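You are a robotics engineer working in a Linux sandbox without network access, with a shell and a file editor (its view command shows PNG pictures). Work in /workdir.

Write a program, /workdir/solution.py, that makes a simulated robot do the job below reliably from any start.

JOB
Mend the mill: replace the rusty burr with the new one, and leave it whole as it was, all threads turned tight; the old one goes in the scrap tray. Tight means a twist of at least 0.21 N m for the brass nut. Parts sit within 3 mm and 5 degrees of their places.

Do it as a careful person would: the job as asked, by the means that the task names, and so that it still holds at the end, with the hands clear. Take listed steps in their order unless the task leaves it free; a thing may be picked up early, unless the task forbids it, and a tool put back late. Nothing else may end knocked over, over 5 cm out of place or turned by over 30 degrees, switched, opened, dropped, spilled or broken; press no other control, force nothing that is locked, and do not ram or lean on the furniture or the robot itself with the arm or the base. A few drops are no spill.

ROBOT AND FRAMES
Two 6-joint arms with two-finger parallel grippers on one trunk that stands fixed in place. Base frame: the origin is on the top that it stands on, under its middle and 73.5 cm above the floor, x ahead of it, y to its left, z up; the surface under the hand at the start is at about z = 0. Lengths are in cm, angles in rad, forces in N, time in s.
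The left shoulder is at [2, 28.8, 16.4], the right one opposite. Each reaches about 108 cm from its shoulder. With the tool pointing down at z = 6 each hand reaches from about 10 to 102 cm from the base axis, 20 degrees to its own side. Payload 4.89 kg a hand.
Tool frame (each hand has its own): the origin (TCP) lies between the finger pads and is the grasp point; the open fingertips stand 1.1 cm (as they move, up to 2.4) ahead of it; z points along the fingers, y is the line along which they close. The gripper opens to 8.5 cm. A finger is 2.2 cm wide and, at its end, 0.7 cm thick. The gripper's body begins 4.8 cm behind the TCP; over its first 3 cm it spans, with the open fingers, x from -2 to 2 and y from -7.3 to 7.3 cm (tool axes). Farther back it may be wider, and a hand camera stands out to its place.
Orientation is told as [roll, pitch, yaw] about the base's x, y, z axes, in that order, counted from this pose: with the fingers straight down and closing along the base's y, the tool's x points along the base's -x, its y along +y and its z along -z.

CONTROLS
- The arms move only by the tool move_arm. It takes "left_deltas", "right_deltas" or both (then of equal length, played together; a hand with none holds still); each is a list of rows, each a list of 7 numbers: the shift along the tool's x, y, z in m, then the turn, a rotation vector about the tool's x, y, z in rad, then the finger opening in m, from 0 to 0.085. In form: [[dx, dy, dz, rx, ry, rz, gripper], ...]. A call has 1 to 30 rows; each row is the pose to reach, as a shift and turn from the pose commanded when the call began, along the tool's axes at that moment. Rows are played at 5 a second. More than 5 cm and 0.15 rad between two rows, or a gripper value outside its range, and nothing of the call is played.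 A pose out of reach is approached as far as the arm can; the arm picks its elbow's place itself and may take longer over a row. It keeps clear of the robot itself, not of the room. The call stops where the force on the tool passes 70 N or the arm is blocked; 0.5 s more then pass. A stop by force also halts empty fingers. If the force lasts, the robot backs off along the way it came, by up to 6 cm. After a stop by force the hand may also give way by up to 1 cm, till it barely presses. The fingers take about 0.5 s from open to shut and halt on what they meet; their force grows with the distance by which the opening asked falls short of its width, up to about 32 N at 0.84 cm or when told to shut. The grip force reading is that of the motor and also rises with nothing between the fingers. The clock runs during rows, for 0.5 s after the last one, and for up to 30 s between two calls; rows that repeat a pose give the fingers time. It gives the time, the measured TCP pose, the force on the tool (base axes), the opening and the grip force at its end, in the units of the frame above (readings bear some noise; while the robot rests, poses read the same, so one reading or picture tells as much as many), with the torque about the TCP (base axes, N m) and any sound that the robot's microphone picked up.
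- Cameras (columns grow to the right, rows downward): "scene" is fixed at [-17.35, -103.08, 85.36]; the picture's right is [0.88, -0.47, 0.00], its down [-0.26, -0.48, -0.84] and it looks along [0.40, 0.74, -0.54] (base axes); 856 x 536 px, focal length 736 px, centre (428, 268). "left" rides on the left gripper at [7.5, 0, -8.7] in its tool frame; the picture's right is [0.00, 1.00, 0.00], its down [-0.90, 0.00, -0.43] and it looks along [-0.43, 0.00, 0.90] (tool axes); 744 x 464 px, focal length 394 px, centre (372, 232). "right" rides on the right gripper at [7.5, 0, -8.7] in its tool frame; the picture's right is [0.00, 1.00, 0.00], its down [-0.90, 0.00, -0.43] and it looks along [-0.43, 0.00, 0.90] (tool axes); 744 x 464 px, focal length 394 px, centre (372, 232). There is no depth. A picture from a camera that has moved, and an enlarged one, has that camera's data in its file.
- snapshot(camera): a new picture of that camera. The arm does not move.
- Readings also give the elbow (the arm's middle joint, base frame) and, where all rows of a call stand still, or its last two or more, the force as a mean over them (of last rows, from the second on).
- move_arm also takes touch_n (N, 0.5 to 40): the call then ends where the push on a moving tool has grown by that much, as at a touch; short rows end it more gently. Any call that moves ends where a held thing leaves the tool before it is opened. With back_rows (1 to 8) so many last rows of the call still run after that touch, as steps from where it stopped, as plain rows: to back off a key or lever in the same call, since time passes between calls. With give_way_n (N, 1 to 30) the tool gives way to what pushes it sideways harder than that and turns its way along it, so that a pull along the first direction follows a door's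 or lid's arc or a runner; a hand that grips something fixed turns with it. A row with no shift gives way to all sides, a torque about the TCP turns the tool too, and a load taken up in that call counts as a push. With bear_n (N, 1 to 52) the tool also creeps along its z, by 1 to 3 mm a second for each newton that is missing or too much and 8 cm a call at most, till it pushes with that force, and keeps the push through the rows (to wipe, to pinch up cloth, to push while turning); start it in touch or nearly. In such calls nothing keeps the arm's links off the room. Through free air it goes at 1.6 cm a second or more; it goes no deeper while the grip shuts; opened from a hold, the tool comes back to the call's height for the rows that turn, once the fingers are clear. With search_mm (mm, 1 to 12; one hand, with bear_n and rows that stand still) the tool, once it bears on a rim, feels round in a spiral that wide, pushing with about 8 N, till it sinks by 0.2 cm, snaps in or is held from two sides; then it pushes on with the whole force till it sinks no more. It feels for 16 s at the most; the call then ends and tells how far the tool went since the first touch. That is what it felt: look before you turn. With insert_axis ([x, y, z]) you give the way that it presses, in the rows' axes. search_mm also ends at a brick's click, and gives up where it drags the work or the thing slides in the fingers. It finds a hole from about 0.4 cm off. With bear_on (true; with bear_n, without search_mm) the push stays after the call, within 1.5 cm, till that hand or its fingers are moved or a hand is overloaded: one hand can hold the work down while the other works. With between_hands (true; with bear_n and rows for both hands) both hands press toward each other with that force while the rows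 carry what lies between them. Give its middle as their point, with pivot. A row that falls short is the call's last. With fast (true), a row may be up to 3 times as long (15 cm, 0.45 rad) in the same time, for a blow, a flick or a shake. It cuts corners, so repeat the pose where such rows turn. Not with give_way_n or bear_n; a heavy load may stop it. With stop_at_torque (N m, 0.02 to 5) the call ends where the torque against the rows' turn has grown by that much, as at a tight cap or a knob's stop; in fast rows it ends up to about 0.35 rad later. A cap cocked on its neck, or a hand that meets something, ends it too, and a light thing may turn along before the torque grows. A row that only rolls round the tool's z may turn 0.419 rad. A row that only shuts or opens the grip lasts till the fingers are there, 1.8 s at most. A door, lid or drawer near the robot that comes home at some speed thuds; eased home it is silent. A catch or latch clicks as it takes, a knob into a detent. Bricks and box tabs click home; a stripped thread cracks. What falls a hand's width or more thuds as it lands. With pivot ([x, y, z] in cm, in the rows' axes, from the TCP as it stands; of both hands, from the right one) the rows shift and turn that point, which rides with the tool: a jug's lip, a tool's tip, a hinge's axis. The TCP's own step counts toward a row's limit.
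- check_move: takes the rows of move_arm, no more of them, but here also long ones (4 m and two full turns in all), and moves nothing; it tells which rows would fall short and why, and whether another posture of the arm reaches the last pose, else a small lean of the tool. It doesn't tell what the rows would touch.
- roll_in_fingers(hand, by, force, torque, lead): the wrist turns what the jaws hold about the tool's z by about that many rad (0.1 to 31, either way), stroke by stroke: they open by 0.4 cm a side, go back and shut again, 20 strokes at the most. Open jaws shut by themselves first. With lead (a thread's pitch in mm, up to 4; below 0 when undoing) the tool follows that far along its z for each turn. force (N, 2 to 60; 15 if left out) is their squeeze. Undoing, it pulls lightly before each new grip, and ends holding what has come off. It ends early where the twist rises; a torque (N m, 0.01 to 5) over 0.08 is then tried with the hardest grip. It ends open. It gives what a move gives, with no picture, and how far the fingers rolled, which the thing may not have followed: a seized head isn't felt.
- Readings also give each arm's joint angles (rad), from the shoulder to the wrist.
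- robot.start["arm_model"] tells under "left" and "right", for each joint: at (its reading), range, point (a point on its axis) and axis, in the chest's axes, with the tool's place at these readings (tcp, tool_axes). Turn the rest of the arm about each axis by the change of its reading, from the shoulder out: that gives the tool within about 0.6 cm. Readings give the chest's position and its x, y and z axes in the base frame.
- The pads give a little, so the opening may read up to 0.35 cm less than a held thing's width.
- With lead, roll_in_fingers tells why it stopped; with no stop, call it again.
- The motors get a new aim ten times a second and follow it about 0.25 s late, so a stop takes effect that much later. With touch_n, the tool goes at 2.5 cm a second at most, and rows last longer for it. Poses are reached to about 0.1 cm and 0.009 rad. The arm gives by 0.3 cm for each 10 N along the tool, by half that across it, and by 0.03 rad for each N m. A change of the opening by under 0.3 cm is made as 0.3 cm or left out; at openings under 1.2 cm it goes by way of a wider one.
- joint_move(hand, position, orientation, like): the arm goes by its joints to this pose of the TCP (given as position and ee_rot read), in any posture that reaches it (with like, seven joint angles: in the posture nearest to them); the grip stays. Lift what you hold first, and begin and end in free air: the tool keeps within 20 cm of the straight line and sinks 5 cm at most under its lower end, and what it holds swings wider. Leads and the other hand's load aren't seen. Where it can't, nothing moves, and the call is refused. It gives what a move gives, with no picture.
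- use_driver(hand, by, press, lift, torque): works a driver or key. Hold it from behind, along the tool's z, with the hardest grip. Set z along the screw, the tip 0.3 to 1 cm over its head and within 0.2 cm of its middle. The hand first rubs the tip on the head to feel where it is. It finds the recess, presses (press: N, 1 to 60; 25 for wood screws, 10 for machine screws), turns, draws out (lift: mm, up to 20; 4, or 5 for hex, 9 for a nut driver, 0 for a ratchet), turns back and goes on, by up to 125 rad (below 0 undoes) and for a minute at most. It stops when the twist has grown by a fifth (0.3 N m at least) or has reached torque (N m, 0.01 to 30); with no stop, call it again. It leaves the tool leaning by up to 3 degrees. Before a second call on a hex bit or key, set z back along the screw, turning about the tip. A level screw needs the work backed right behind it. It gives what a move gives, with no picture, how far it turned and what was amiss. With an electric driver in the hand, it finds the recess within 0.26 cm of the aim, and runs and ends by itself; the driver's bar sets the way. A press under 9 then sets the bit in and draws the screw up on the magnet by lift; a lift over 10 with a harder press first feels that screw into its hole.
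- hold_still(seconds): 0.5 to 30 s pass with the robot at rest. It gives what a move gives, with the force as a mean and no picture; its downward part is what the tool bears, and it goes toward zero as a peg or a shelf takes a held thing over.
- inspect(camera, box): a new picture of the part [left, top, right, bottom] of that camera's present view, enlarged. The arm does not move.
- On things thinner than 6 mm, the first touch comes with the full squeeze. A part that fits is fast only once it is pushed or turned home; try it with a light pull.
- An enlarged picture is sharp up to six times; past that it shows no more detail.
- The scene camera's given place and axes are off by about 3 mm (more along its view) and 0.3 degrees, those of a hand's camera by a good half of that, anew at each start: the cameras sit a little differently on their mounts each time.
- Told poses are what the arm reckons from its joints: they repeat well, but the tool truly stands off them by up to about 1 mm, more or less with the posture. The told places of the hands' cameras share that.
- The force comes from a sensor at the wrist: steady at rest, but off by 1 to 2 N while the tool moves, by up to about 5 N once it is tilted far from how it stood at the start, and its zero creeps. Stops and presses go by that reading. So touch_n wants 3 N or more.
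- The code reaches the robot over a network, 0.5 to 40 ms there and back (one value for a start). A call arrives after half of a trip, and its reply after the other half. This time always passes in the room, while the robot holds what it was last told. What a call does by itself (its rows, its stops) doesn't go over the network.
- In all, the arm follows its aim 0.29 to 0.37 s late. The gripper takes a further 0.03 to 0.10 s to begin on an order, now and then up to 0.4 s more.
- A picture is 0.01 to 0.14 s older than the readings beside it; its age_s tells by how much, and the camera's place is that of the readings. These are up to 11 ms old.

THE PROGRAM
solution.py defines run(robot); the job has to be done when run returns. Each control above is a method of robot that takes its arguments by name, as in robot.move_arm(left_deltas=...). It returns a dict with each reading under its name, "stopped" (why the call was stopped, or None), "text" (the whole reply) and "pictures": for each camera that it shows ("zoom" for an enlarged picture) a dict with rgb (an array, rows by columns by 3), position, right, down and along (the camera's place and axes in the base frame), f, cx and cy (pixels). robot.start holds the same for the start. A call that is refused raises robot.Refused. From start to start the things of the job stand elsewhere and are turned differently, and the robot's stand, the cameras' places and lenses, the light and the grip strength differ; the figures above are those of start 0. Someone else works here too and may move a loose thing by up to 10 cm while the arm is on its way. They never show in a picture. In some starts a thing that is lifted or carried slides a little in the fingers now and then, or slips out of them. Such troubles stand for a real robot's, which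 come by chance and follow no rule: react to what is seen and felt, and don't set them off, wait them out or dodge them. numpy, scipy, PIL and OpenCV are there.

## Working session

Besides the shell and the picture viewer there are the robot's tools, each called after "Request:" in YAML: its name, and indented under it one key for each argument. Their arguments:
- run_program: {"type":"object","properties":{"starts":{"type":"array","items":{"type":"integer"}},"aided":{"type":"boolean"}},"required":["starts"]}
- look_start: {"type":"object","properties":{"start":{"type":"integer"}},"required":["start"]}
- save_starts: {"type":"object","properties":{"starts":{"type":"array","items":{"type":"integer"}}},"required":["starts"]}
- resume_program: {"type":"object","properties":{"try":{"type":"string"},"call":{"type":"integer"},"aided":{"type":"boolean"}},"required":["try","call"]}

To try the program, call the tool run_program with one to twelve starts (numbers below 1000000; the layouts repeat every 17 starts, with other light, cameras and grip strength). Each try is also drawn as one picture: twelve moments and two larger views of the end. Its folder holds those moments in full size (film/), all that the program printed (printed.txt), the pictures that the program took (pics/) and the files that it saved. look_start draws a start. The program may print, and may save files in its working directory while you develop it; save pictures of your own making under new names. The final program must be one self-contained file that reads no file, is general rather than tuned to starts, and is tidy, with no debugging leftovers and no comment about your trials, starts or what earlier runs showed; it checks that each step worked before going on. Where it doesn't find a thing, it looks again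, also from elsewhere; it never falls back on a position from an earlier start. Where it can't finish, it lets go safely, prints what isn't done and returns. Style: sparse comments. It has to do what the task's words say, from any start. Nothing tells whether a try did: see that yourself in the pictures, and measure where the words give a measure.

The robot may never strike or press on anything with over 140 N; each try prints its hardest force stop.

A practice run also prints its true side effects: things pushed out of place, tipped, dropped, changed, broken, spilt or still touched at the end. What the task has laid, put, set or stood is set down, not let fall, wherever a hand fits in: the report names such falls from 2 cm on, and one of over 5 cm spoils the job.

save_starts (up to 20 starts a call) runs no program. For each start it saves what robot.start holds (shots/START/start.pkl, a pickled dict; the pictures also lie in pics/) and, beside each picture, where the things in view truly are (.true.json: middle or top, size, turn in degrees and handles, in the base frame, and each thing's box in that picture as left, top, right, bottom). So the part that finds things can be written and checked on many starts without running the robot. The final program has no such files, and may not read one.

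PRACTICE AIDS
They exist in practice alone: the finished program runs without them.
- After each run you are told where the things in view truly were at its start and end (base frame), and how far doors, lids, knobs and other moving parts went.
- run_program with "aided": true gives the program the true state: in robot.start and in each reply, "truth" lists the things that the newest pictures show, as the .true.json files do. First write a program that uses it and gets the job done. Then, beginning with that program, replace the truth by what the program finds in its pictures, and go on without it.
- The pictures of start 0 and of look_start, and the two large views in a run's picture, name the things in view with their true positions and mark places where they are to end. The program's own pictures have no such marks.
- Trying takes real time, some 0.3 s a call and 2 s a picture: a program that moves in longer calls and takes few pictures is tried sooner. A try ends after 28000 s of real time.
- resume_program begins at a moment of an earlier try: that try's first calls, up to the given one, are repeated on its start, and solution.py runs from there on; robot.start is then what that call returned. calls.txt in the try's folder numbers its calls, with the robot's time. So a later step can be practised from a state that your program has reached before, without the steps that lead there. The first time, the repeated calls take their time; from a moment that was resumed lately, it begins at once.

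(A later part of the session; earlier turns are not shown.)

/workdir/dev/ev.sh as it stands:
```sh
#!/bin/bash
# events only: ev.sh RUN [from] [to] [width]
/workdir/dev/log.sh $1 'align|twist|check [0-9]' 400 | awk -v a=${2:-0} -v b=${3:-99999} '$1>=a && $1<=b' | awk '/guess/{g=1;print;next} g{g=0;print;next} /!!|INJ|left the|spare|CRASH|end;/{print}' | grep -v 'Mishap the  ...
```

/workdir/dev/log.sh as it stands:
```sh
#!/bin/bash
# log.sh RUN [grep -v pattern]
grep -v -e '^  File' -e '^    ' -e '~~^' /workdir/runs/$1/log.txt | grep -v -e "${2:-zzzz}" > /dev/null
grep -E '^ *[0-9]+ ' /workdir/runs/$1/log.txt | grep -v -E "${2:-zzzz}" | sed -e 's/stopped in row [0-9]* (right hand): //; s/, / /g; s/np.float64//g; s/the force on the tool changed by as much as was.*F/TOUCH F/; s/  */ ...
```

Request:
run_program:
  starts: [33,34,37,42,43,44,45,46,47,48,49,50]
  aided: true

```text
start 33: the program ran to its end; ended at 983 s after 504 calls; force stops 0; side effects: none; picture: runs/028_start33/film.png
truly, at the start (base frame, cm): mill base middle [33.2, 8.7, 10.3], turned -112.0 degrees; new burr middle [38.2, -11.6, 4.9], turned -48.0 degrees; mill hopper middle [33.2, 8.7, 12.2], turned -112.0 degrees; mill crank middle [31.4, 4.2, 18.9], turned -112.0 degrees; spacer middle [33.2, 8.7, 18.8], turned -112.0 degrees; brass nut middle [33.2, 8.7, 20.1], turned -112.0 degrees; rusty burr middle [33.2, 8.7, 13.4], turned -112.0 degrees; leaflet middle [67.4, -3.8, 13.3], turned -80.0 degrees
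truly, at the end (base frame, cm): mill base middle [33.2, 8.7, 10.3], turned -112.0 degrees; new burr middle [33.2, 8.6, 13.4], turned -21.0 degrees; mill hopper middle [33.2, 8.7, 12.2], turned -112.0 degrees; mill crank middle [40.2, -26.0, 1.0], turned -42.0 degrees; spacer middle [42.0, 24.0, 0.5], turned -66.0 degrees; brass nut middle [46.0, -18.0, 0.9], turned 112.0 degrees; rusty burr middle [18.1, -12.7, 5.3], turned -158.0 degrees; mill scrap top [18.1, -12.7, 0.4], turned 67.0 degrees
Not done, as a step does not take: the crank is not fitted; the spacer is not fitted; the brass nut is not fitted; the nut is not tightened on the new burr

start 34: the program ran to its end; ended at 1041 s after 409 calls; force stops 0; side effects: none; picture: runs/028_start34/film.png
truly, at the start (base frame, cm): mill base middle [26.7, 7.1, 10.3], turned -138.0 degrees; new burr middle [41.5, -14.7, 4.9], turned 68.0 degrees; mill hopper middle [26.7, 7.1, 12.2], turned -138.0 degrees; mill crank middle [23.1, 3.9, 18.9], turned -138.0 degrees; spacer middle [26.7, 7.1, 18.8], turned -138.0 degrees; brass nut middle [26.7, 7.1, 20.1], turned -138.0 degrees; rusty burr middle [26.7, 7.1, 13.4], turned -138.0 degrees; mill scrap top [35.6, -28.1, 0.4], turned -105.0 degrees; leaflet middle [61.5, 6.7, 13.3], turned -94.0 degrees; scrap tray middle [35.6, -28.1, 1.4], turned -105.0 degrees
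truly, at the end (base frame, cm): mill base middle [26.7, 7.1, 10.3], turned -138.0 degrees; new burr middle [26.7, 7.1, 13.4], turned 42.0 degrees; mill hopper middle [26.7, 7.1, 12.2], turned 42.0 degrees; mill crank middle [-8.4, -19.3, 2.1], turned 65.0 degrees; spacer middle [38.0, 22.1, 0.5], turned -89.0 degrees; brass nut middle [28.2, -9.8, 0.9], turned 80.0 degrees; rusty burr middle [36.5, -28.1, 2.6], turned -48.0 degrees; mill scrap top [35.6, -28.1, 0.4], turned -105.0 degrees; leaflet middle [61.5, 6.7, 13.3], turned -94.0 degrees
Not done, as the crank cannot be found: the crank is not fitted; the spacer is not fitted; the brass nut is not fitted; the nut is not tightened on the new burr

start 37: the program ran to its end; ended at 527 s after 289 calls; force stops 0; side effects: none; picture: runs/028_start37/film.png
truly, at the start (base frame, cm): mill base middle [38.5, 16.4, 10.3], turned -66.0 degrees; mill hopper middle [38.5, 16.4, 12.2], turned -66.0 degrees; mill crank middle [40.5, 12.0, 18.9], turned -66.0 degrees; spacer middle [38.5, 16.4, 18.8], turned -66.0 degrees; brass nut middle [38.5, 16.4, 20.1], turned -66.0 degrees; rusty burr middle [38.5, 16.4, 13.4], turned -66.0 degrees; mill scrap top [42.6, -13.2, 0.4], turned -89.0 degrees; scrap tray middle [42.6, -13.2, 1.4], turned -89.0 degrees
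truly, at the end (base frame, cm): mill base middle [38.5, 16.4, 10.3], turned -66.0 degrees; new burr middle [23.2, -0.8, 4.9], turned -173.0 degrees; mill hopper middle [45.2, -15.7, 4.1], turned -104.0 degrees; mill crank middle [25.0, -14.4, 2.1], turned -101.0 degrees; spacer middle [22.0, 12.0, 0.5], turned -112.0 degrees; brass nut middle [35.9, 0.0, 0.9], turned 164.0 degrees; rusty burr middle [51.7, -28.2, 2.2], turned 56.0 degrees; mill scrap top [43.9, -15.7, 0.4], turned -84.0 degrees; scrap tray middle [43.9, -15.7, 1.4], turned -84.0 degrees
Not done, as the scrap tray cannot be found: the new burr is not fitted; the hopper is not fitted; the crank is not fitted; the spacer is not fitted; the brass nut is not fitted; the rusty burr is not in the tray; the nut is not tightened on the new burr

start 42: the program ran to its end; ended at 1818 s after 1101 calls; force stops 0; side effects: none; picture: runs/028_start42/film.png
truly, at the start (base frame, cm): mill base middle [32.1, 11.9, 10.3], turned -102.0 degrees; new burr middle [20.9, -10.6, 4.9], turned -37.0 degrees; mill hopper middle [32.1, 11.9, 12.2], turned -102.0 degrees; mill crank middle [31.1, 7.2, 18.9], turned -103.0 degrees; brass nut middle [32.1, 11.9, 20.1], turned -102.0 degrees; rusty burr middle [32.1, 11.9, 13.4], turned -102.0 degrees; mill scrap top [35.3, -12.2, 0.4], turned 70.0 degrees; leaflet middle [61.6, -3.1, 13.3], turned -87.0 degrees; scrap tray middle [35.3, -12.2, 1.4], turned 70.0 degrees
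truly, at the end (base frame, cm): mill base middle [32.1, 11.9, 10.3], turned -102.0 degrees; new burr middle [32.1, 11.9, 13.4], turned -13.0 degrees; mill hopper middle [20.2, -23.9, 3.7], turned 167.0 degrees; mill crank middle [50.1, 26.0, 2.1], turned -13.0 degrees; spacer middle [44.0, 0.0, 0.5], turned 115.0 degrees; brass nut middle [37.4, 0.6, 0.9], turned 137.0 degrees; rusty burr middle [35.4, -12.1, 5.3], turned -65.0 degrees; scrap tray middle [35.3, -12.2, 1.4], turned 70.0 degrees
Not done, as a step does not take: the hopper is not fitted; the crank is not fitted; the spacer is not fitted; the brass nut is not fitted; the nut is not tightened on the new burr

start 43: the program ran to its end; ended at 721 s after 432 calls; force stops 0; side effects: none; picture: runs/028_start43/film.png
truly, at the start (base frame, cm): mill base middle [27.2, 0.5, 10.3], turned -93.0 degrees; new burr middle [34.7, -22.8, 4.9], turned -56.0 degrees; mill hopper middle [27.3, 0.5, 12.2], turned -93.0 degrees; mill crank middle [27.0, -4.3, 18.9], turned -93.0 degrees; spacer middle [27.3, 0.5, 18.8], turned -93.0 degrees; brass nut middle [27.3, 0.5, 20.1], turned -93.0 degrees; rusty burr middle [27.3, 0.5, 13.4], turned -93.0 degrees; mill scrap top [50.7, -1.3, 0.4], turned -151.0 degrees
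truly, at the end (base frame, cm): mill base middle [27.2, 0.5, 10.3], turned -93.0 degrees; new burr middle [27.3, 0.5, 13.4], turned -3.0 degrees; mill hopper middle [27.3, 0.5, 12.2], turned -93.0 degrees; mill crank middle [27.0, -4.2, 18.9], turned -94.0 degrees; spacer middle [27.3, 0.5, 18.8], turned -45.0 degrees; brass nut middle [27.3, 0.5, 20.1], turned 21.0 degrees; rusty burr middle [50.8, -1.2, 5.3], turned 163.0 degrees; mill scrap top [50.7, -1.3, 0.4], turned -151.0 degrees

start 44: the program ran to its end; ended at 1248 s after 606 calls; force stops 0; side effects: none; picture: runs/028_start44/film.png
truly, at the start (base frame, cm): mill base middle [20.5, 11.2, 10.3], turned -149.0 degrees; new burr middle [44.8, 2.0, 4.9], turned 57.0 degrees; mill hopper middle [20.5, 11.2, 12.2], turned -149.0 degrees; mill crank middle [16.4, 8.7, 18.9], turned -149.0 degrees; spacer middle [20.5, 11.2, 18.8], turned -149.0 degrees; brass nut middle [20.5, 11.2, 20.1], turned -149.0 degrees; rusty burr middle [20.5, 11.2, 13.4], turned -149.0 degrees; mill scrap top [37.8, -20.1, 0.4], turned -156.0 degrees; leaflet middle [62.7, 19.9, 13.3], turned -90.0 degrees
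truly, at the end (base frame, cm): mill base middle [20.5, 11.2, 10.3], turned -149.0 degrees; new burr middle [20.5, 11.2, 13.4], turned 30.0 degrees; mill hopper middle [42.1, 24.1, 3.7], turned -15.0 degrees; mill crank middle [31.8, -4.1, 2.1], turned -148.0 degrees; spacer middle [20.0, -3.9, 0.5], turned -136.0 degrees; brass nut middle [38.1, 12.1, 0.9], turned 120.0 degrees; rusty burr middle [37.8, -20.9, 2.5], turned 157.0 degrees; mill scrap top [37.8, -20.1, 0.4], turned -156.0 degrees; leaflet middle [63.3, 19.9, 13.3], turned -91.0 degrees
Not done, as a pose is out of reach: the hopper is not fitted; the crank is not fitted; the spacer is not fitted; the brass nut is not fitted; the nut is not tightened on the new burr

start 45: the program ran to its end; ended at 982 s after 585 calls; force stops 1, the hardest at 88 N; side effects: none; picture: runs/028_start45/film.png
truly, at the start (base frame, cm): mill base middle [41.9, 12.0, 10.3], turned -133.0 degrees; new burr middle [37.9, -25.9, 4.9], turned 30.0 degrees; mill hopper middle [41.9, 12.0, 12.2], turned -133.0 degrees; mill crank middle [38.6, 8.5, 18.9], turned -134.0 degrees; spacer middle [41.9, 12.0, 18.8], turned -133.0 degrees; brass nut middle [41.9, 12.0, 20.1], turned -133.0 degrees; rusty burr middle [41.9, 12.0, 13.4], turned -133.0 degrees; mill scrap top [44.3, -9.3, 0.4], turned -61.0 degrees; scrap tray middle [44.3, -9.3, 1.4], turned -61.0 degrees
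truly, at the end (base frame, cm): mill base middle [41.9, 12.1, 10.3], turned -133.0 degrees; new burr middle [42.0, 12.1, 13.4], turned 44.0 degrees; mill hopper middle [42.0, 12.1, 12.2], turned 46.0 degrees; mill crank middle [38.5, 8.8, 18.9], turned -136.0 degrees; spacer middle [42.0, 12.1, 18.8], turned 53.0 degrees; brass nut middle [41.9, 12.0, 20.1], turned -65.0 degrees; rusty burr middle [44.3, -9.3, 5.3], turned 164.0 degrees; mill scrap top [44.3, -9.3, 0.4], turned -61.0 degrees; scrap tray middle [44.3, -9.3, 1.4], turned -61.0 degrees; leaflet middle [66.9, 10.8, 13.3], turned -86.0 degrees

start 46: the program ran to its end; ended at 828 s after 284 calls; force stops 0; side effects: none; picture: runs/028_start46/film.png
truly, at the start (base frame, cm): mill base middle [38.3, -1.7, 10.3], turned -85.0 degrees; new burr middle [39.0, 21.0, 4.9], turned -50.0 degrees; mill hopper middle [38.4, -1.7, 12.2], turned -85.0 degrees; mill crank middle [38.8, -6.4, 18.9], turned -85.0 degrees; spacer middle [38.4, -1.7, 18.8], turned -85.0 degrees; brass nut middle [38.4, -1.7, 20.1], turned -85.0 degrees; rusty burr middle [38.4, -1.7, 13.4], turned -85.0 degrees; mill scrap top [49.8, -23.3, 0.4], turned -52.0 degrees; scrap tray middle [49.8, -23.3, 1.4], turned -52.0 degrees; leaflet middle [63.8, 12.7, 13.3], turned -94.0 degrees
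truly, at the end (base frame, cm): mill base middle [38.3, -1.7, 10.3], turned -85.0 degrees; new burr middle [39.0, 21.0, 4.9], turned -50.0 degrees; mill hopper middle [38.4, -1.7, 12.2], turned -85.0 degrees; mill crank middle [17.8, -30.0, 1.0], turned 82.0 degrees; spacer middle [22.0, 6.1, 0.5], turned -131.0 degrees; brass nut middle [24.0, -3.9, 0.9], turned 46.0 degrees; rusty burr middle [38.4, -1.7, 13.4], turned -84.0 degrees; mill scrap top [49.8, -23.3, 0.4], turned -52.0 degrees; scrap tray middle [49.8, -23.3, 1.4], turned -52.0 degrees; leaflet middle [63.8, 12.7, 13.3], turned -94.0 degrees
Not done, as the crank cannot be found: the new burr is not fitted; the crank is not fitted; the spacer is not fitted; the brass nut is not fitted; the rusty burr is not in the tray; the nut is not tightened on the new burr

start 47: the program ran to its end; ended at 2708 s after 1301 calls; force stops 0; side effects: none; picture: runs/028_start47/film.png
truly, at the start (base frame, cm): mill base middle [36.7, 14.4, 10.3], turned -25.0 degrees; new burr middle [20.6, -4.8, 4.9], turned -133.0 degrees; mill hopper middle [36.7, 14.5, 12.2], turned -25.0 degrees; mill crank middle [41.0, 12.4, 18.9], turned -25.0 degrees; spacer middle [36.7, 14.5, 18.8], turned -25.0 degrees; brass nut middle [36.7, 14.5, 20.1], turned -25.0 degrees; rusty burr middle [36.7, 14.5, 13.4], turned -25.0 degrees; mill scrap top [34.8, -7.2, 0.4], turned 180.0 degrees; leaflet middle [66.1, 3.4, 13.3], turned -84.0 degrees; scrap tray middle [34.8, -7.2, 1.4], turned 180.0 degrees
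truly, at the end (base frame, cm): mill base middle [36.7, 14.5, 10.3], turned -25.0 degrees; new burr middle [36.7, 14.5, 13.4], turned -113.0 degrees; mill hopper middle [36.7, 14.5, 12.2], turned 155.0 degrees; mill crank middle [41.1, 12.6, 18.7], turned -23.0 degrees; spacer middle [36.7, 14.5, 18.9], turned -151.0 degrees; brass nut middle [36.8, 14.5, 20.2], turned 111.0 degrees; rusty burr middle [35.0, -6.9, 5.3], turned -42.0 degrees; mill scrap top [34.7, -7.2, 0.4], turned 180.0 degrees; leaflet middle [66.1, 3.4, 13.3], turned -84.0 degrees; scrap tray middle [34.7, -7.2, 1.4], turned 180.0 degrees
Not done, as the nut does not come tight: the nut is not tightened on the new burr

start 48: the program ran to its end; ended at 595 s after 288 calls; force stops 0; side effects: none; picture: runs/028_start48/film.png
truly, at the start (base frame, cm): mill base middle [41.0, 21.6, 10.3], turned -151.0 degrees; new burr middle [40.3, -5.7, 4.9], turned 14.0 degrees; mill hopper middle [41.1, 21.6, 12.2], turned -151.0 degrees; mill crank middle [36.9, 19.2, 18.9], turned -151.0 degrees; spacer middle [41.0, 21.6, 18.8], turned -151.0 degrees; brass nut middle [41.1, 21.6, 20.1], turned -151.0 degrees; rusty burr middle [41.1, 21.6, 13.4], turned -151.0 degrees; mill scrap top [43.6, -19.1, 0.4], turned -71.0 degrees; leaflet middle [69.4, 5.2, 13.3], turned -93.0 degrees
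truly, at the end (base frame, cm): mill base middle [41.0, 21.6, 10.3], turned -151.0 degrees; new burr middle [44.1, -7.0, 2.2], turned -79.0 degrees; mill hopper middle [22.0, 2.1, 3.7], turned -148.0 degrees; mill crank middle [18.5, 13.9, 1.6], turned 42.0 degrees; spacer middle [32.0, 5.9, 0.5], turned -109.0 degrees; brass nut middle [46.1, 6.0, 0.9], turned 74.0 degrees; rusty burr middle [43.6, -19.1, 5.3], turned -117.0 degrees; mill scrap top [43.6, -19.1, 0.4], turned -71.0 degrees; leaflet middle [69.4, 5.2, 13.3], turned -93.0 degrees
Not done, as the new burr cannot be found: the new burr is not fitted; the hopper is not fitted; the crank is not fitted; the spacer is not fitted; the brass nut is not fitted; the nut is not tightened on the new burr

start 49: the program ran to its end; ended at 998 s after 593 calls; force stops 0; side effects: none; picture: runs/028_start49/film.png
truly, at the start (base frame, cm): mill base middle [35.9, 12.6, 10.3], turned -138.0 degrees; mill hopper middle [36.0, 12.6, 12.2], turned -138.0 degrees; mill crank middle [32.4, 9.4, 18.9], turned -139.0 degrees; spacer middle [35.9, 12.6, 18.8], turned -138.0 degrees; brass nut middle [36.0, 12.6, 20.1], turned -138.0 degrees; rusty burr middle [36.0, 12.6, 13.4], turned -138.0 degrees; mill scrap top [30.9, -19.6, 0.4], turned -114.0 degrees; leaflet middle [62.9, 6.0, 13.3], turned -83.0 degrees; scrap tray middle [30.9, -19.6, 1.4], turned -114.0 degrees
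truly, at the end (base frame, cm): mill base middle [35.9, 12.6, 10.3], turned -139.0 degrees; new burr middle [36.0, 12.6, 13.4], turned 41.0 degrees; mill hopper middle [36.0, 12.6, 12.2], turned -139.0 degrees; mill crank middle [32.4, 9.5, 18.9], turned -140.0 degrees; spacer middle [36.0, 12.6, 18.8], turned -141.0 degrees; brass nut middle [36.0, 12.6, 20.1], turned 135.0 degrees; rusty burr middle [31.0, -19.6, 5.3], turned -160.0 degrees; mill scrap top [30.9, -19.6, 0.4], turned -114.0 degrees; leaflet middle [62.9, 6.0, 13.3], turned -83.0 degrees; scrap tray middle [30.9, -19.6, 1.4], turned -114.0 degrees

start 50: the program ran to its end; ended at 570 s after 265 calls; force stops 0; side effects: none; picture: runs/028_start50/film.png
truly, at the start (base frame, cm): mill base middle [33.2, 8.7, 10.3], turned -112.0 degrees; new burr middle [38.2, -11.6, 4.9], turned -48.0 degrees; mill hopper middle [33.2, 8.7, 12.2], turned -112.0 degrees; mill crank middle [31.4, 4.2, 18.9], turned -112.0 degrees; spacer middle [33.2, 8.7, 18.8], turned -112.0 degrees; brass nut middle [33.2, 8.7, 20.1], turned -112.0 degrees; rusty burr middle [33.2, 8.7, 13.4], turned -112.0 degrees
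truly, at the end (base frame, cm): mill base middle [33.2, 8.7, 10.3], turned -112.0 degrees; new burr middle [34.0, -3.4, 2.1], turned -161.0 degrees; mill hopper middle [34.1, -26.0, 3.7], turned 114.0 degrees; mill crank middle [48.1, -22.1, 2.1], turned -110.0 degrees; spacer middle [35.5, -16.1, 0.5], turned -116.0 degrees; rusty burr middle [18.1, -12.7, 5.3], turned -159.0 degrees; mill scrap top [18.1, -12.7, 0.4], turned 67.0 degrees; leaflet middle [67.4, -3.8, 13.3], turned -80.0 degrees
Not done, as the new burr cannot be found: the new burr is not fitted; the hopper is not fitted; the crank is not fitted; the spacer is not fitted; the brass nut is not fitted; the nut is not tightened on the new burr
```

```bash
cd /workdir; for r in 33 34 37 42 44; do echo == $r; dev/ev.sh 028_start$r 0 9999 135 | grep -v -- '-> ok'; done | head -230
```

```text
== 33
 217 INJECTED drop of crank at [32.6 0.3 26.5]
 240 crank q0.89 [46.29 -17.28 1.05] y-52.8 t164.8 TRUE [46.2 -17.2] y132.0 t165 z-2.7 #40
 241 spare grip [11.08 -0.00 1.90] w 2.76 tilt in part 149 world 16 rest 20.2
 255 !! set_down the crank is not where it was
 277 crank q0.92 [40.08 -30.00 1.09] y167.6 t164.5 TRUE [40.1 -29.9] y-11.0 t165 z-2.7 #44
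 278 spare grip [10.15 -0.00 1.69] w 2.76 tilt in part 149 world 16 rest 20.2
 292 !! set_down the crank is not where it was
 314 crank q0.92 [40.05 -26.03 1.09] y123.0 t164.5 TRUE [40.0 -26.0] y-57.0 t165 z-2.7 #48
 315 spare grip [10.15 -0.00 1.69] w 2.76 tilt in part 149 world 16 rest 20.2
 329 !! set_down the crank is not where it was
 351 crank q0.95 [36.04 -26.03 1.07] y131.1 t164.9 TRUE [36.0 -26.0] y-50.0 t165 z-2.7 #52
 352 spare grip [11.08 0.00 1.90] w 2.76 tilt in part 149 world 16 rest 20.2
 367 !! set_down the crank is not where it was
 389 crank q0.94 [35.97 -25.91 1.05] y126.4 t164.7 TRUE [36.0 -25.9] y-54.0 t165 z-2.7 #56
 390 spare grip [10.15 -0.00 1.69] w 2.76 tilt in part 149 world 16 rest 20.2
 405 !! set_down the crank is not where it was
 427 crank q0.90 [31.97 -30.06 1.07] y177.8 t164.7 TRUE [32.0 -30.0] y-1.0 t165 z-2.7 #60
 428 spare grip [11.08 -0.00 1.90] w 2.76 tilt in part 149 world 16 rest 20.2
 442 !! set_down the crank is not where it was
 464 crank q0.91 [33.97 -24.02 1.06] y136.5 t164.6 TRUE [34.0 -24.0] y-43.0 t165 z-2.7 #64
 465 spare grip [4.62 0.00 0.05] w 1.58 tilt in part 134 world 31 rest 20.9
 480 !! set_down the crank is not where it was
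 502 crank q0.93 [40.21 -26.06 1.05] y138.6 t164.7 TRUE [40.2 -26.0] y-42.0 t165 z-2.7 #68
 502 !! work Unfinished a step does not take
 504 end; tight False t=983 real 2743 s cpu 828 s
== 34
 156 INJECTED drop of rusty burr at [31.2 -11.2 14.8]
 179 rusty burr q0.76 [38.33 -6.99 2.07] y-155.1 t100.4 TRUE [38.5 -6.9] y-43.0 t100 z-2.5 #23
 180 spare grip [1.28 -0.74 5.19] w 2.98 tilt in part 104 world 18 rest 0.01
 196 !! set_down the rusty burr is not where it was
 218 rusty burr q0.82 [36.35 -28.20 2.58] y-103.6 t99.4 TRUE [36.5 -28.1] y-48.0 t99 z-2.5 #28
 250 SLIP [23.74 -3.1 17.68] F [0.7 0.1 0.0] w 0.0
 250 INJECTED drop of hopper at [23.1 9.6 32.3]
 273 hopper q0.92 [22.36 -8.06 4.50] y138.7 t14.1 TRUE [22.4 -8.0] y-42.0 t14 z-1.0 #37
 308 INJECTED drop of crank at [23.5 4.2 26.2]
 331 guess [25.2 2.4 13.7] t100 -> no cpu 757
 331 crank q0.40 [22.04 1.15 11.12] y-4.7 t77.5 TRUE [-8.4 -19.3] y65.0 t0 z0.0 #46
 340 guess [22.0 1.2 14.3] t80 -> no cpu 804
 340 crank q0.59 [20.48 5.16 3.63] y-159.8 t98.6 TRUE [-8.4 -19.3] y65.0 t0 z0.0 #47
 356 guess [29.0 4.6 13.5] t60 -> no cpu 956
 356 crank q0.50 [29.34 1.92 4.09] y-107.3 t100.7 TRUE [-8.4 -19.3] y65.0 t0 z0.0 #48
 365 guess [23.4 3.8 13.7] t60 -> no cpu 1008
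 365 crank q0.40 [22.12 1.54 11.56] y-6.7 t79.5 TRUE [-8.4 -19.3] y65.0 t0 z0.0 #49
 374 guess [26.0 1.6 13.7] t100 -> no cpu 1411
 374 crank q0.51 [24.44 1.34 4.96] y-92.8 t106.0 TRUE [-8.4 -19.3] y65.0 t0 z0.0 #50
 389 guess [30.2 5.8 15.2] t80 -> no cpu 1595
 389 crank q0.42 [31.78 3.40 10.45] y2.7 t92.0 TRUE [-8.4 -19.3] y65.0 t0 z0.0 #51
 398 guess [29.8 9.0 14.7] t100 -> no cpu 1641
 398 crank q0.33 [31.26 7.63 13.97] y17.0 t107.0 TRUE [-8.4 -19.3] y65.0 t0 z0.0 #52
 407 guess [25.8 3.4 13.8] t60 -> no cpu 1710
 407 crank q0.34 [24.70 2.88 10.60] y-58.1 t104.6 TRUE [-8.4 -19.3] y65.0 t0 z0.0 #53
 407 !! find Unfinished the crank cannot be found
 409 end; tight False t=1041 real 3839 s cpu 2015 s
== 37
 135 INJECTED drop of hopper at [35.9 0.9 20.4]
 158 hopper q0.93 [40.73 3.62 0.96] y99.4 t9.9 TRUE [41.0 3.0] y-81.0 t10 z-0.2 #18
 168 INJECTED drop of hopper at [39.2 -15.8 14.4]
 191 hopper q0.93 [43.62 -13.75 0.39] y74.8 t0.0 TRUE [43.6 -13.7] y-105.0 t0 z0.4 #21
 203 INJECTED drop of rusty burr at [39.2 10.5 32.2]
 226 rusty burr q0.84 [25.72 -14.71 2.61] y38.5 t94.6 TRUE [25.7 -14.7] y-48.0 t94 z-1.5 #25
 227 spare grip [1.75 -1.01 3.66] w 2.98 tilt in part 104 world 19 rest 0.01
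 237 !! check_resting the scrap tray is not where it was
 264 guess [41.9 -12.5 9.2] t0 -> no cpu 116
 264 scrap tray q0.24 [42.43 -13.22 -0.00] y67.4 t0.0 TRUE [43.9 -15.7] y-84.0 t0 z0.0 #29
 279 guess [43.3 -13.9 9.2] t0 -> no cpu 117
 279 scrap tray q0.30 [43.75 -14.73 0.00] y8.6 t0.0 TRUE [43.9 -15.7] y-84.0 t0 z0.0 #30
 279 !! find Unfinished the scrap tray cannot be found
 286 !! set_down the rusty burr is not where it was
 289 end; tight False t=527 real 976 s cpu 120 s
== 42
 85 INJECTED drop of brass nut at [35.4 -4.2 17.7]
 108 brass nut q0.69 [37.32 0.55 -0.54] y-31.9 t0.9 TRUE [37.4 0.6] y137.0 t180 z0.0 #3
 154 INJECTED drop of hopper at [28.0 10.0 32.4]
 176 hopper q0.94 [31.97 11.85 8.49] y-102.4 t0.1 TRUE [32.1 11.9] y-103.0 t0 z8.5 #17
 190 INJECTED drop of hopper at [57.2 -35.4 10.3]
 213 hopper q0.88 [51.74 -33.93 -0.01] y77.9 t0.0 TRUE [51.8 -33.9] y-103.0 t0 z0.0 #21
 323 !! choose_grip the brass nut cannot be taken hold of
 395 brass nut q0.70 [37.34 0.57 -0.54] y-32.0 t0.5 TRUE [37.4 0.6] y137.0 t180 z0.0 #67
 457 !! choose_grip the brass nut cannot be taken hold of
 530 brass nut q0.71 [37.33 0.57 -0.55] y13.0 t0.7 TRUE [37.4 0.6] y137.0 t180 z0.0 #101
 592 !! choose_grip the brass nut cannot be taken hold of
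 666 brass nut q0.67 [37.34 0.57 -0.53] y13.0 t0.5 TRUE [37.4 0.6] y137.0 t180 z0.0 #135
 734 !! choose_grip the brass nut cannot be taken hold of
 786 !! set_down the hopper did not come down where it should
 815 brass nut q0.70 [37.35 0.57 -0.56] y13.1 t0.5 TRUE [37.4 0.6] y137.0 t180 z0.0 #170
 880 !! choose_grip the brass nut cannot be taken hold of
 913 !! set_down the crank did not come down where it should
 960 brass nut q0.69 [37.33 0.56 -0.55] y13.1 t0.8 TRUE [37.4 0.6] y137.0 t180 z0.0 #205
1003 !! check_mill the mill is not where it was
1024 mill q0.78 [32.01 11.90 -0.00] y167.3 t0.0 TRUE [32.1 11.9] y-102.0 t0 z0.0 #217
1044 !! choose_grip the brass nut cannot be taken hold of
1091 !! work Unfinished a step does not take
1101 end; tight False t=1818 real 2327 s cpu 166 s
== 44
 103 INJECTED drop of spacer at [22.1 -5.8 7.2]
 126 spacer q0.89 [19.98 -3.95 0.00] y8.5 t0.0 TRUE [20.0 -3.9] y-136.0 t0 z0.0 #8
 155 INJECTED drop of hopper at [34.7 13.6 21.5]
 178 hopper q0.67 [48.18 26.16 3.64] y167.7 t179.8 TRUE [48.1 26.3] y23.0 t180 z0.0 #17
 190 INJECTED drop of rusty burr at [26.2 0.7 19.3]
 213 rusty burr q0.79 [31.14 -6.56 2.22] y124.5 t102.2 TRUE [31.2 -6.5] y-147.0 t102 z-1.8 #21
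 214 spare grip [0.87 -0.23 5.34] w 2.98 tilt in part 104 world 13 rest 0.01
 230 !! set_down the rusty burr is not where it was
 252 guess [44.8 26.0 2.0] t100 -> no cpu 131
 252 rusty burr q0.28 [46.06 26.79 1.59] y-40.4 t104.6 TRUE [37.8 -20.9] y157.0 t100 z-2.0 #26
 261 guess [43.2 19.2 9.4] t100 -> no cpu 140
 261 rusty burr q0.39 [47.98 22.18 1.52] y56.6 t116.6 TRUE [37.8 -20.9] y157.0 t100 z-2.0 #27
 276 guess [38.0 -21.2 2.4] t100 -> no cpu 194
 276 rusty burr q0.72 [37.77 -20.92 2.56] y83.3 t99.8 TRUE [37.8 -20.9] y157.0 t100 z-2.0 #28
 285 guess [45.6 26.4 2.0] t100 -> no cpu 203
 285 rusty burr q0.26 [46.39 28.06 0.77] y-81.2 t116.1 TRUE [37.8 -20.9] y157.0 t100 z-2.0 #29
 300 rusty burr q0.73 [37.77 -20.92 2.53] y84.1 t99.7 TRUE [37.8 -20.9] y157.0 t100 z-2.0 #30
 322 spare grip [-0.52 0.00 1.41] w 7.45 tilt in part 149 world 31 rest 20.8
 336 !! set_down the hopper is not where it was
 358 hopper q0.67 [41.99 23.93 3.71] y-97.4 t180.0 TRUE [42.0 24.0] y68.0 t180 z0.0 #40
 359 spare grip [0.02 -0.00 1.44] w 7.45 tilt in part 149 world 31 rest 20.8
 364 !! pinch the hopper is not where it was
 386 hopper q0.68 [44.16 32.12 3.71] y91.5 t179.9 TRUE [44.1 32.2] y70.0 t180 z0.0 #42
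 387 spare grip [0.18 -0.00 1.70] w 7.45 tilt in part 149 world 31 rest 20.8
 401 !! set_down the hopper is not where it was
 423 hopper q0.67 [42.07 21.90 3.71] y-33.7 t179.9 TRUE [42.1 22.1] y53.0 t180 z0.0 #46
 424 spare grip [-0.33 0.00 0.20] w 7.45 tilt in part 149 world 31 rest 20.8
 439 !! set_down the hopper is not where it was
 443 !! recover a pose is out of reach
 464 hopper q0.69 [41.98 23.94 3.70] y71.6 t180.0 TRUE [42.0 24.0] y-32.0 t180 z0.0 #50
 465 spare grip [0.13 -0.00 1.18] w 7.45 tilt in part 149 world 31 rest 20.8
 480 !! set_down the hopper is not where it was
 484 !! recover a pose is out of reach
 505 hopper q0.67 [42.04 22.00 3.70] y101.8 t179.9 TRUE [42.0 22.1] y-43.0 t180 z0.0 #54
 506 spare grip [0.13 -0.00 1.18] w 7.45 tilt in part 149 world 31 rest 20.8
 520 !! set_down the hopper is not where it was
 523 !! recover a pose is out of reach
 544 hopper q0.69 [40.04 22.00 3.71] y-107.5 t179.9 TRUE [40.0 22.1] y-40.0 t180 z0.0 #58
 545 spare grip [-0.02 0.00 1.44] w 7.45 tilt in part 149 world 31 rest 20.8
 559 !! set_down the hopper is not where it was
 562 !! recover a pose is out of reach
 583 hopper q0.68 [42.05 23.97 3.69] y167.6 t179.9 TRUE [42.0 24.0] y-39.0 t180 z0.0 #62
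 584 spare grip [0.13 -0.00 1.18] w 7.45 tilt in part 149 world 31 rest 20.8
 598 !! set_down the hopper is not where it was
 601 !! recover a pose is out of reach
 604 !! work Unfinished a pose is out of reach
 606 end; tight False t=1248 real 2128 s cpu 395 s
```

```bash
cd /workdir; wc -l src/*.py dev/harness.py; ls runs | tail -20; cat dev/build.sh; cat dev/ev.sh
```

```text
  505 src/a_vision.py
  193 src/b_hand.py
  205 src/c_room.py
  741 src/d_job.py
  171 dev/harness.py
 1815 total
026_start36
026_start37
026_start38
026_start39
026_start40
026_start41
026_start42
027_start42
028_start33
028_start34
028_start37
028_start42
028_start43
028_start44
028_start45
028_start46
028_start47
028_start48
028_start49
028_start50
#!/bin/bash
# usage: build.sh [extra files]; the harness sends its log to log.txt
cd /workdir; cat src/a_vision.py src/b_hand.py src/c_room.py src/d_job.py "$@" > solution.py; python3 -m py_compile solution.py
#!/bin/bash
# events only: ev.sh RUN [from] [to] [width]
/workdir/dev/log.sh $1 'align|twist|check [0-9]' 400 | awk -v a=${2:-0} -v b=${3:-99999} '$1>=a && $1<=b' | awk '/guess/{g=1;print;next} g{g=0;print;next} /!!|INJ|left the|spare|CRASH|end;/{print}' | grep -v 'Mishap the held thing' | sed -e 's/; the commanded pose is now th[e]*//; s/rest ((\([0-9.]\{4\}\).*/rest \1/; s/Mishap //; s/stop: the held thing left the tool/SLIP/' | uniq -f1 -c | sed -e 's/^ *1 //' | cut -c1-${4:-125}
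```

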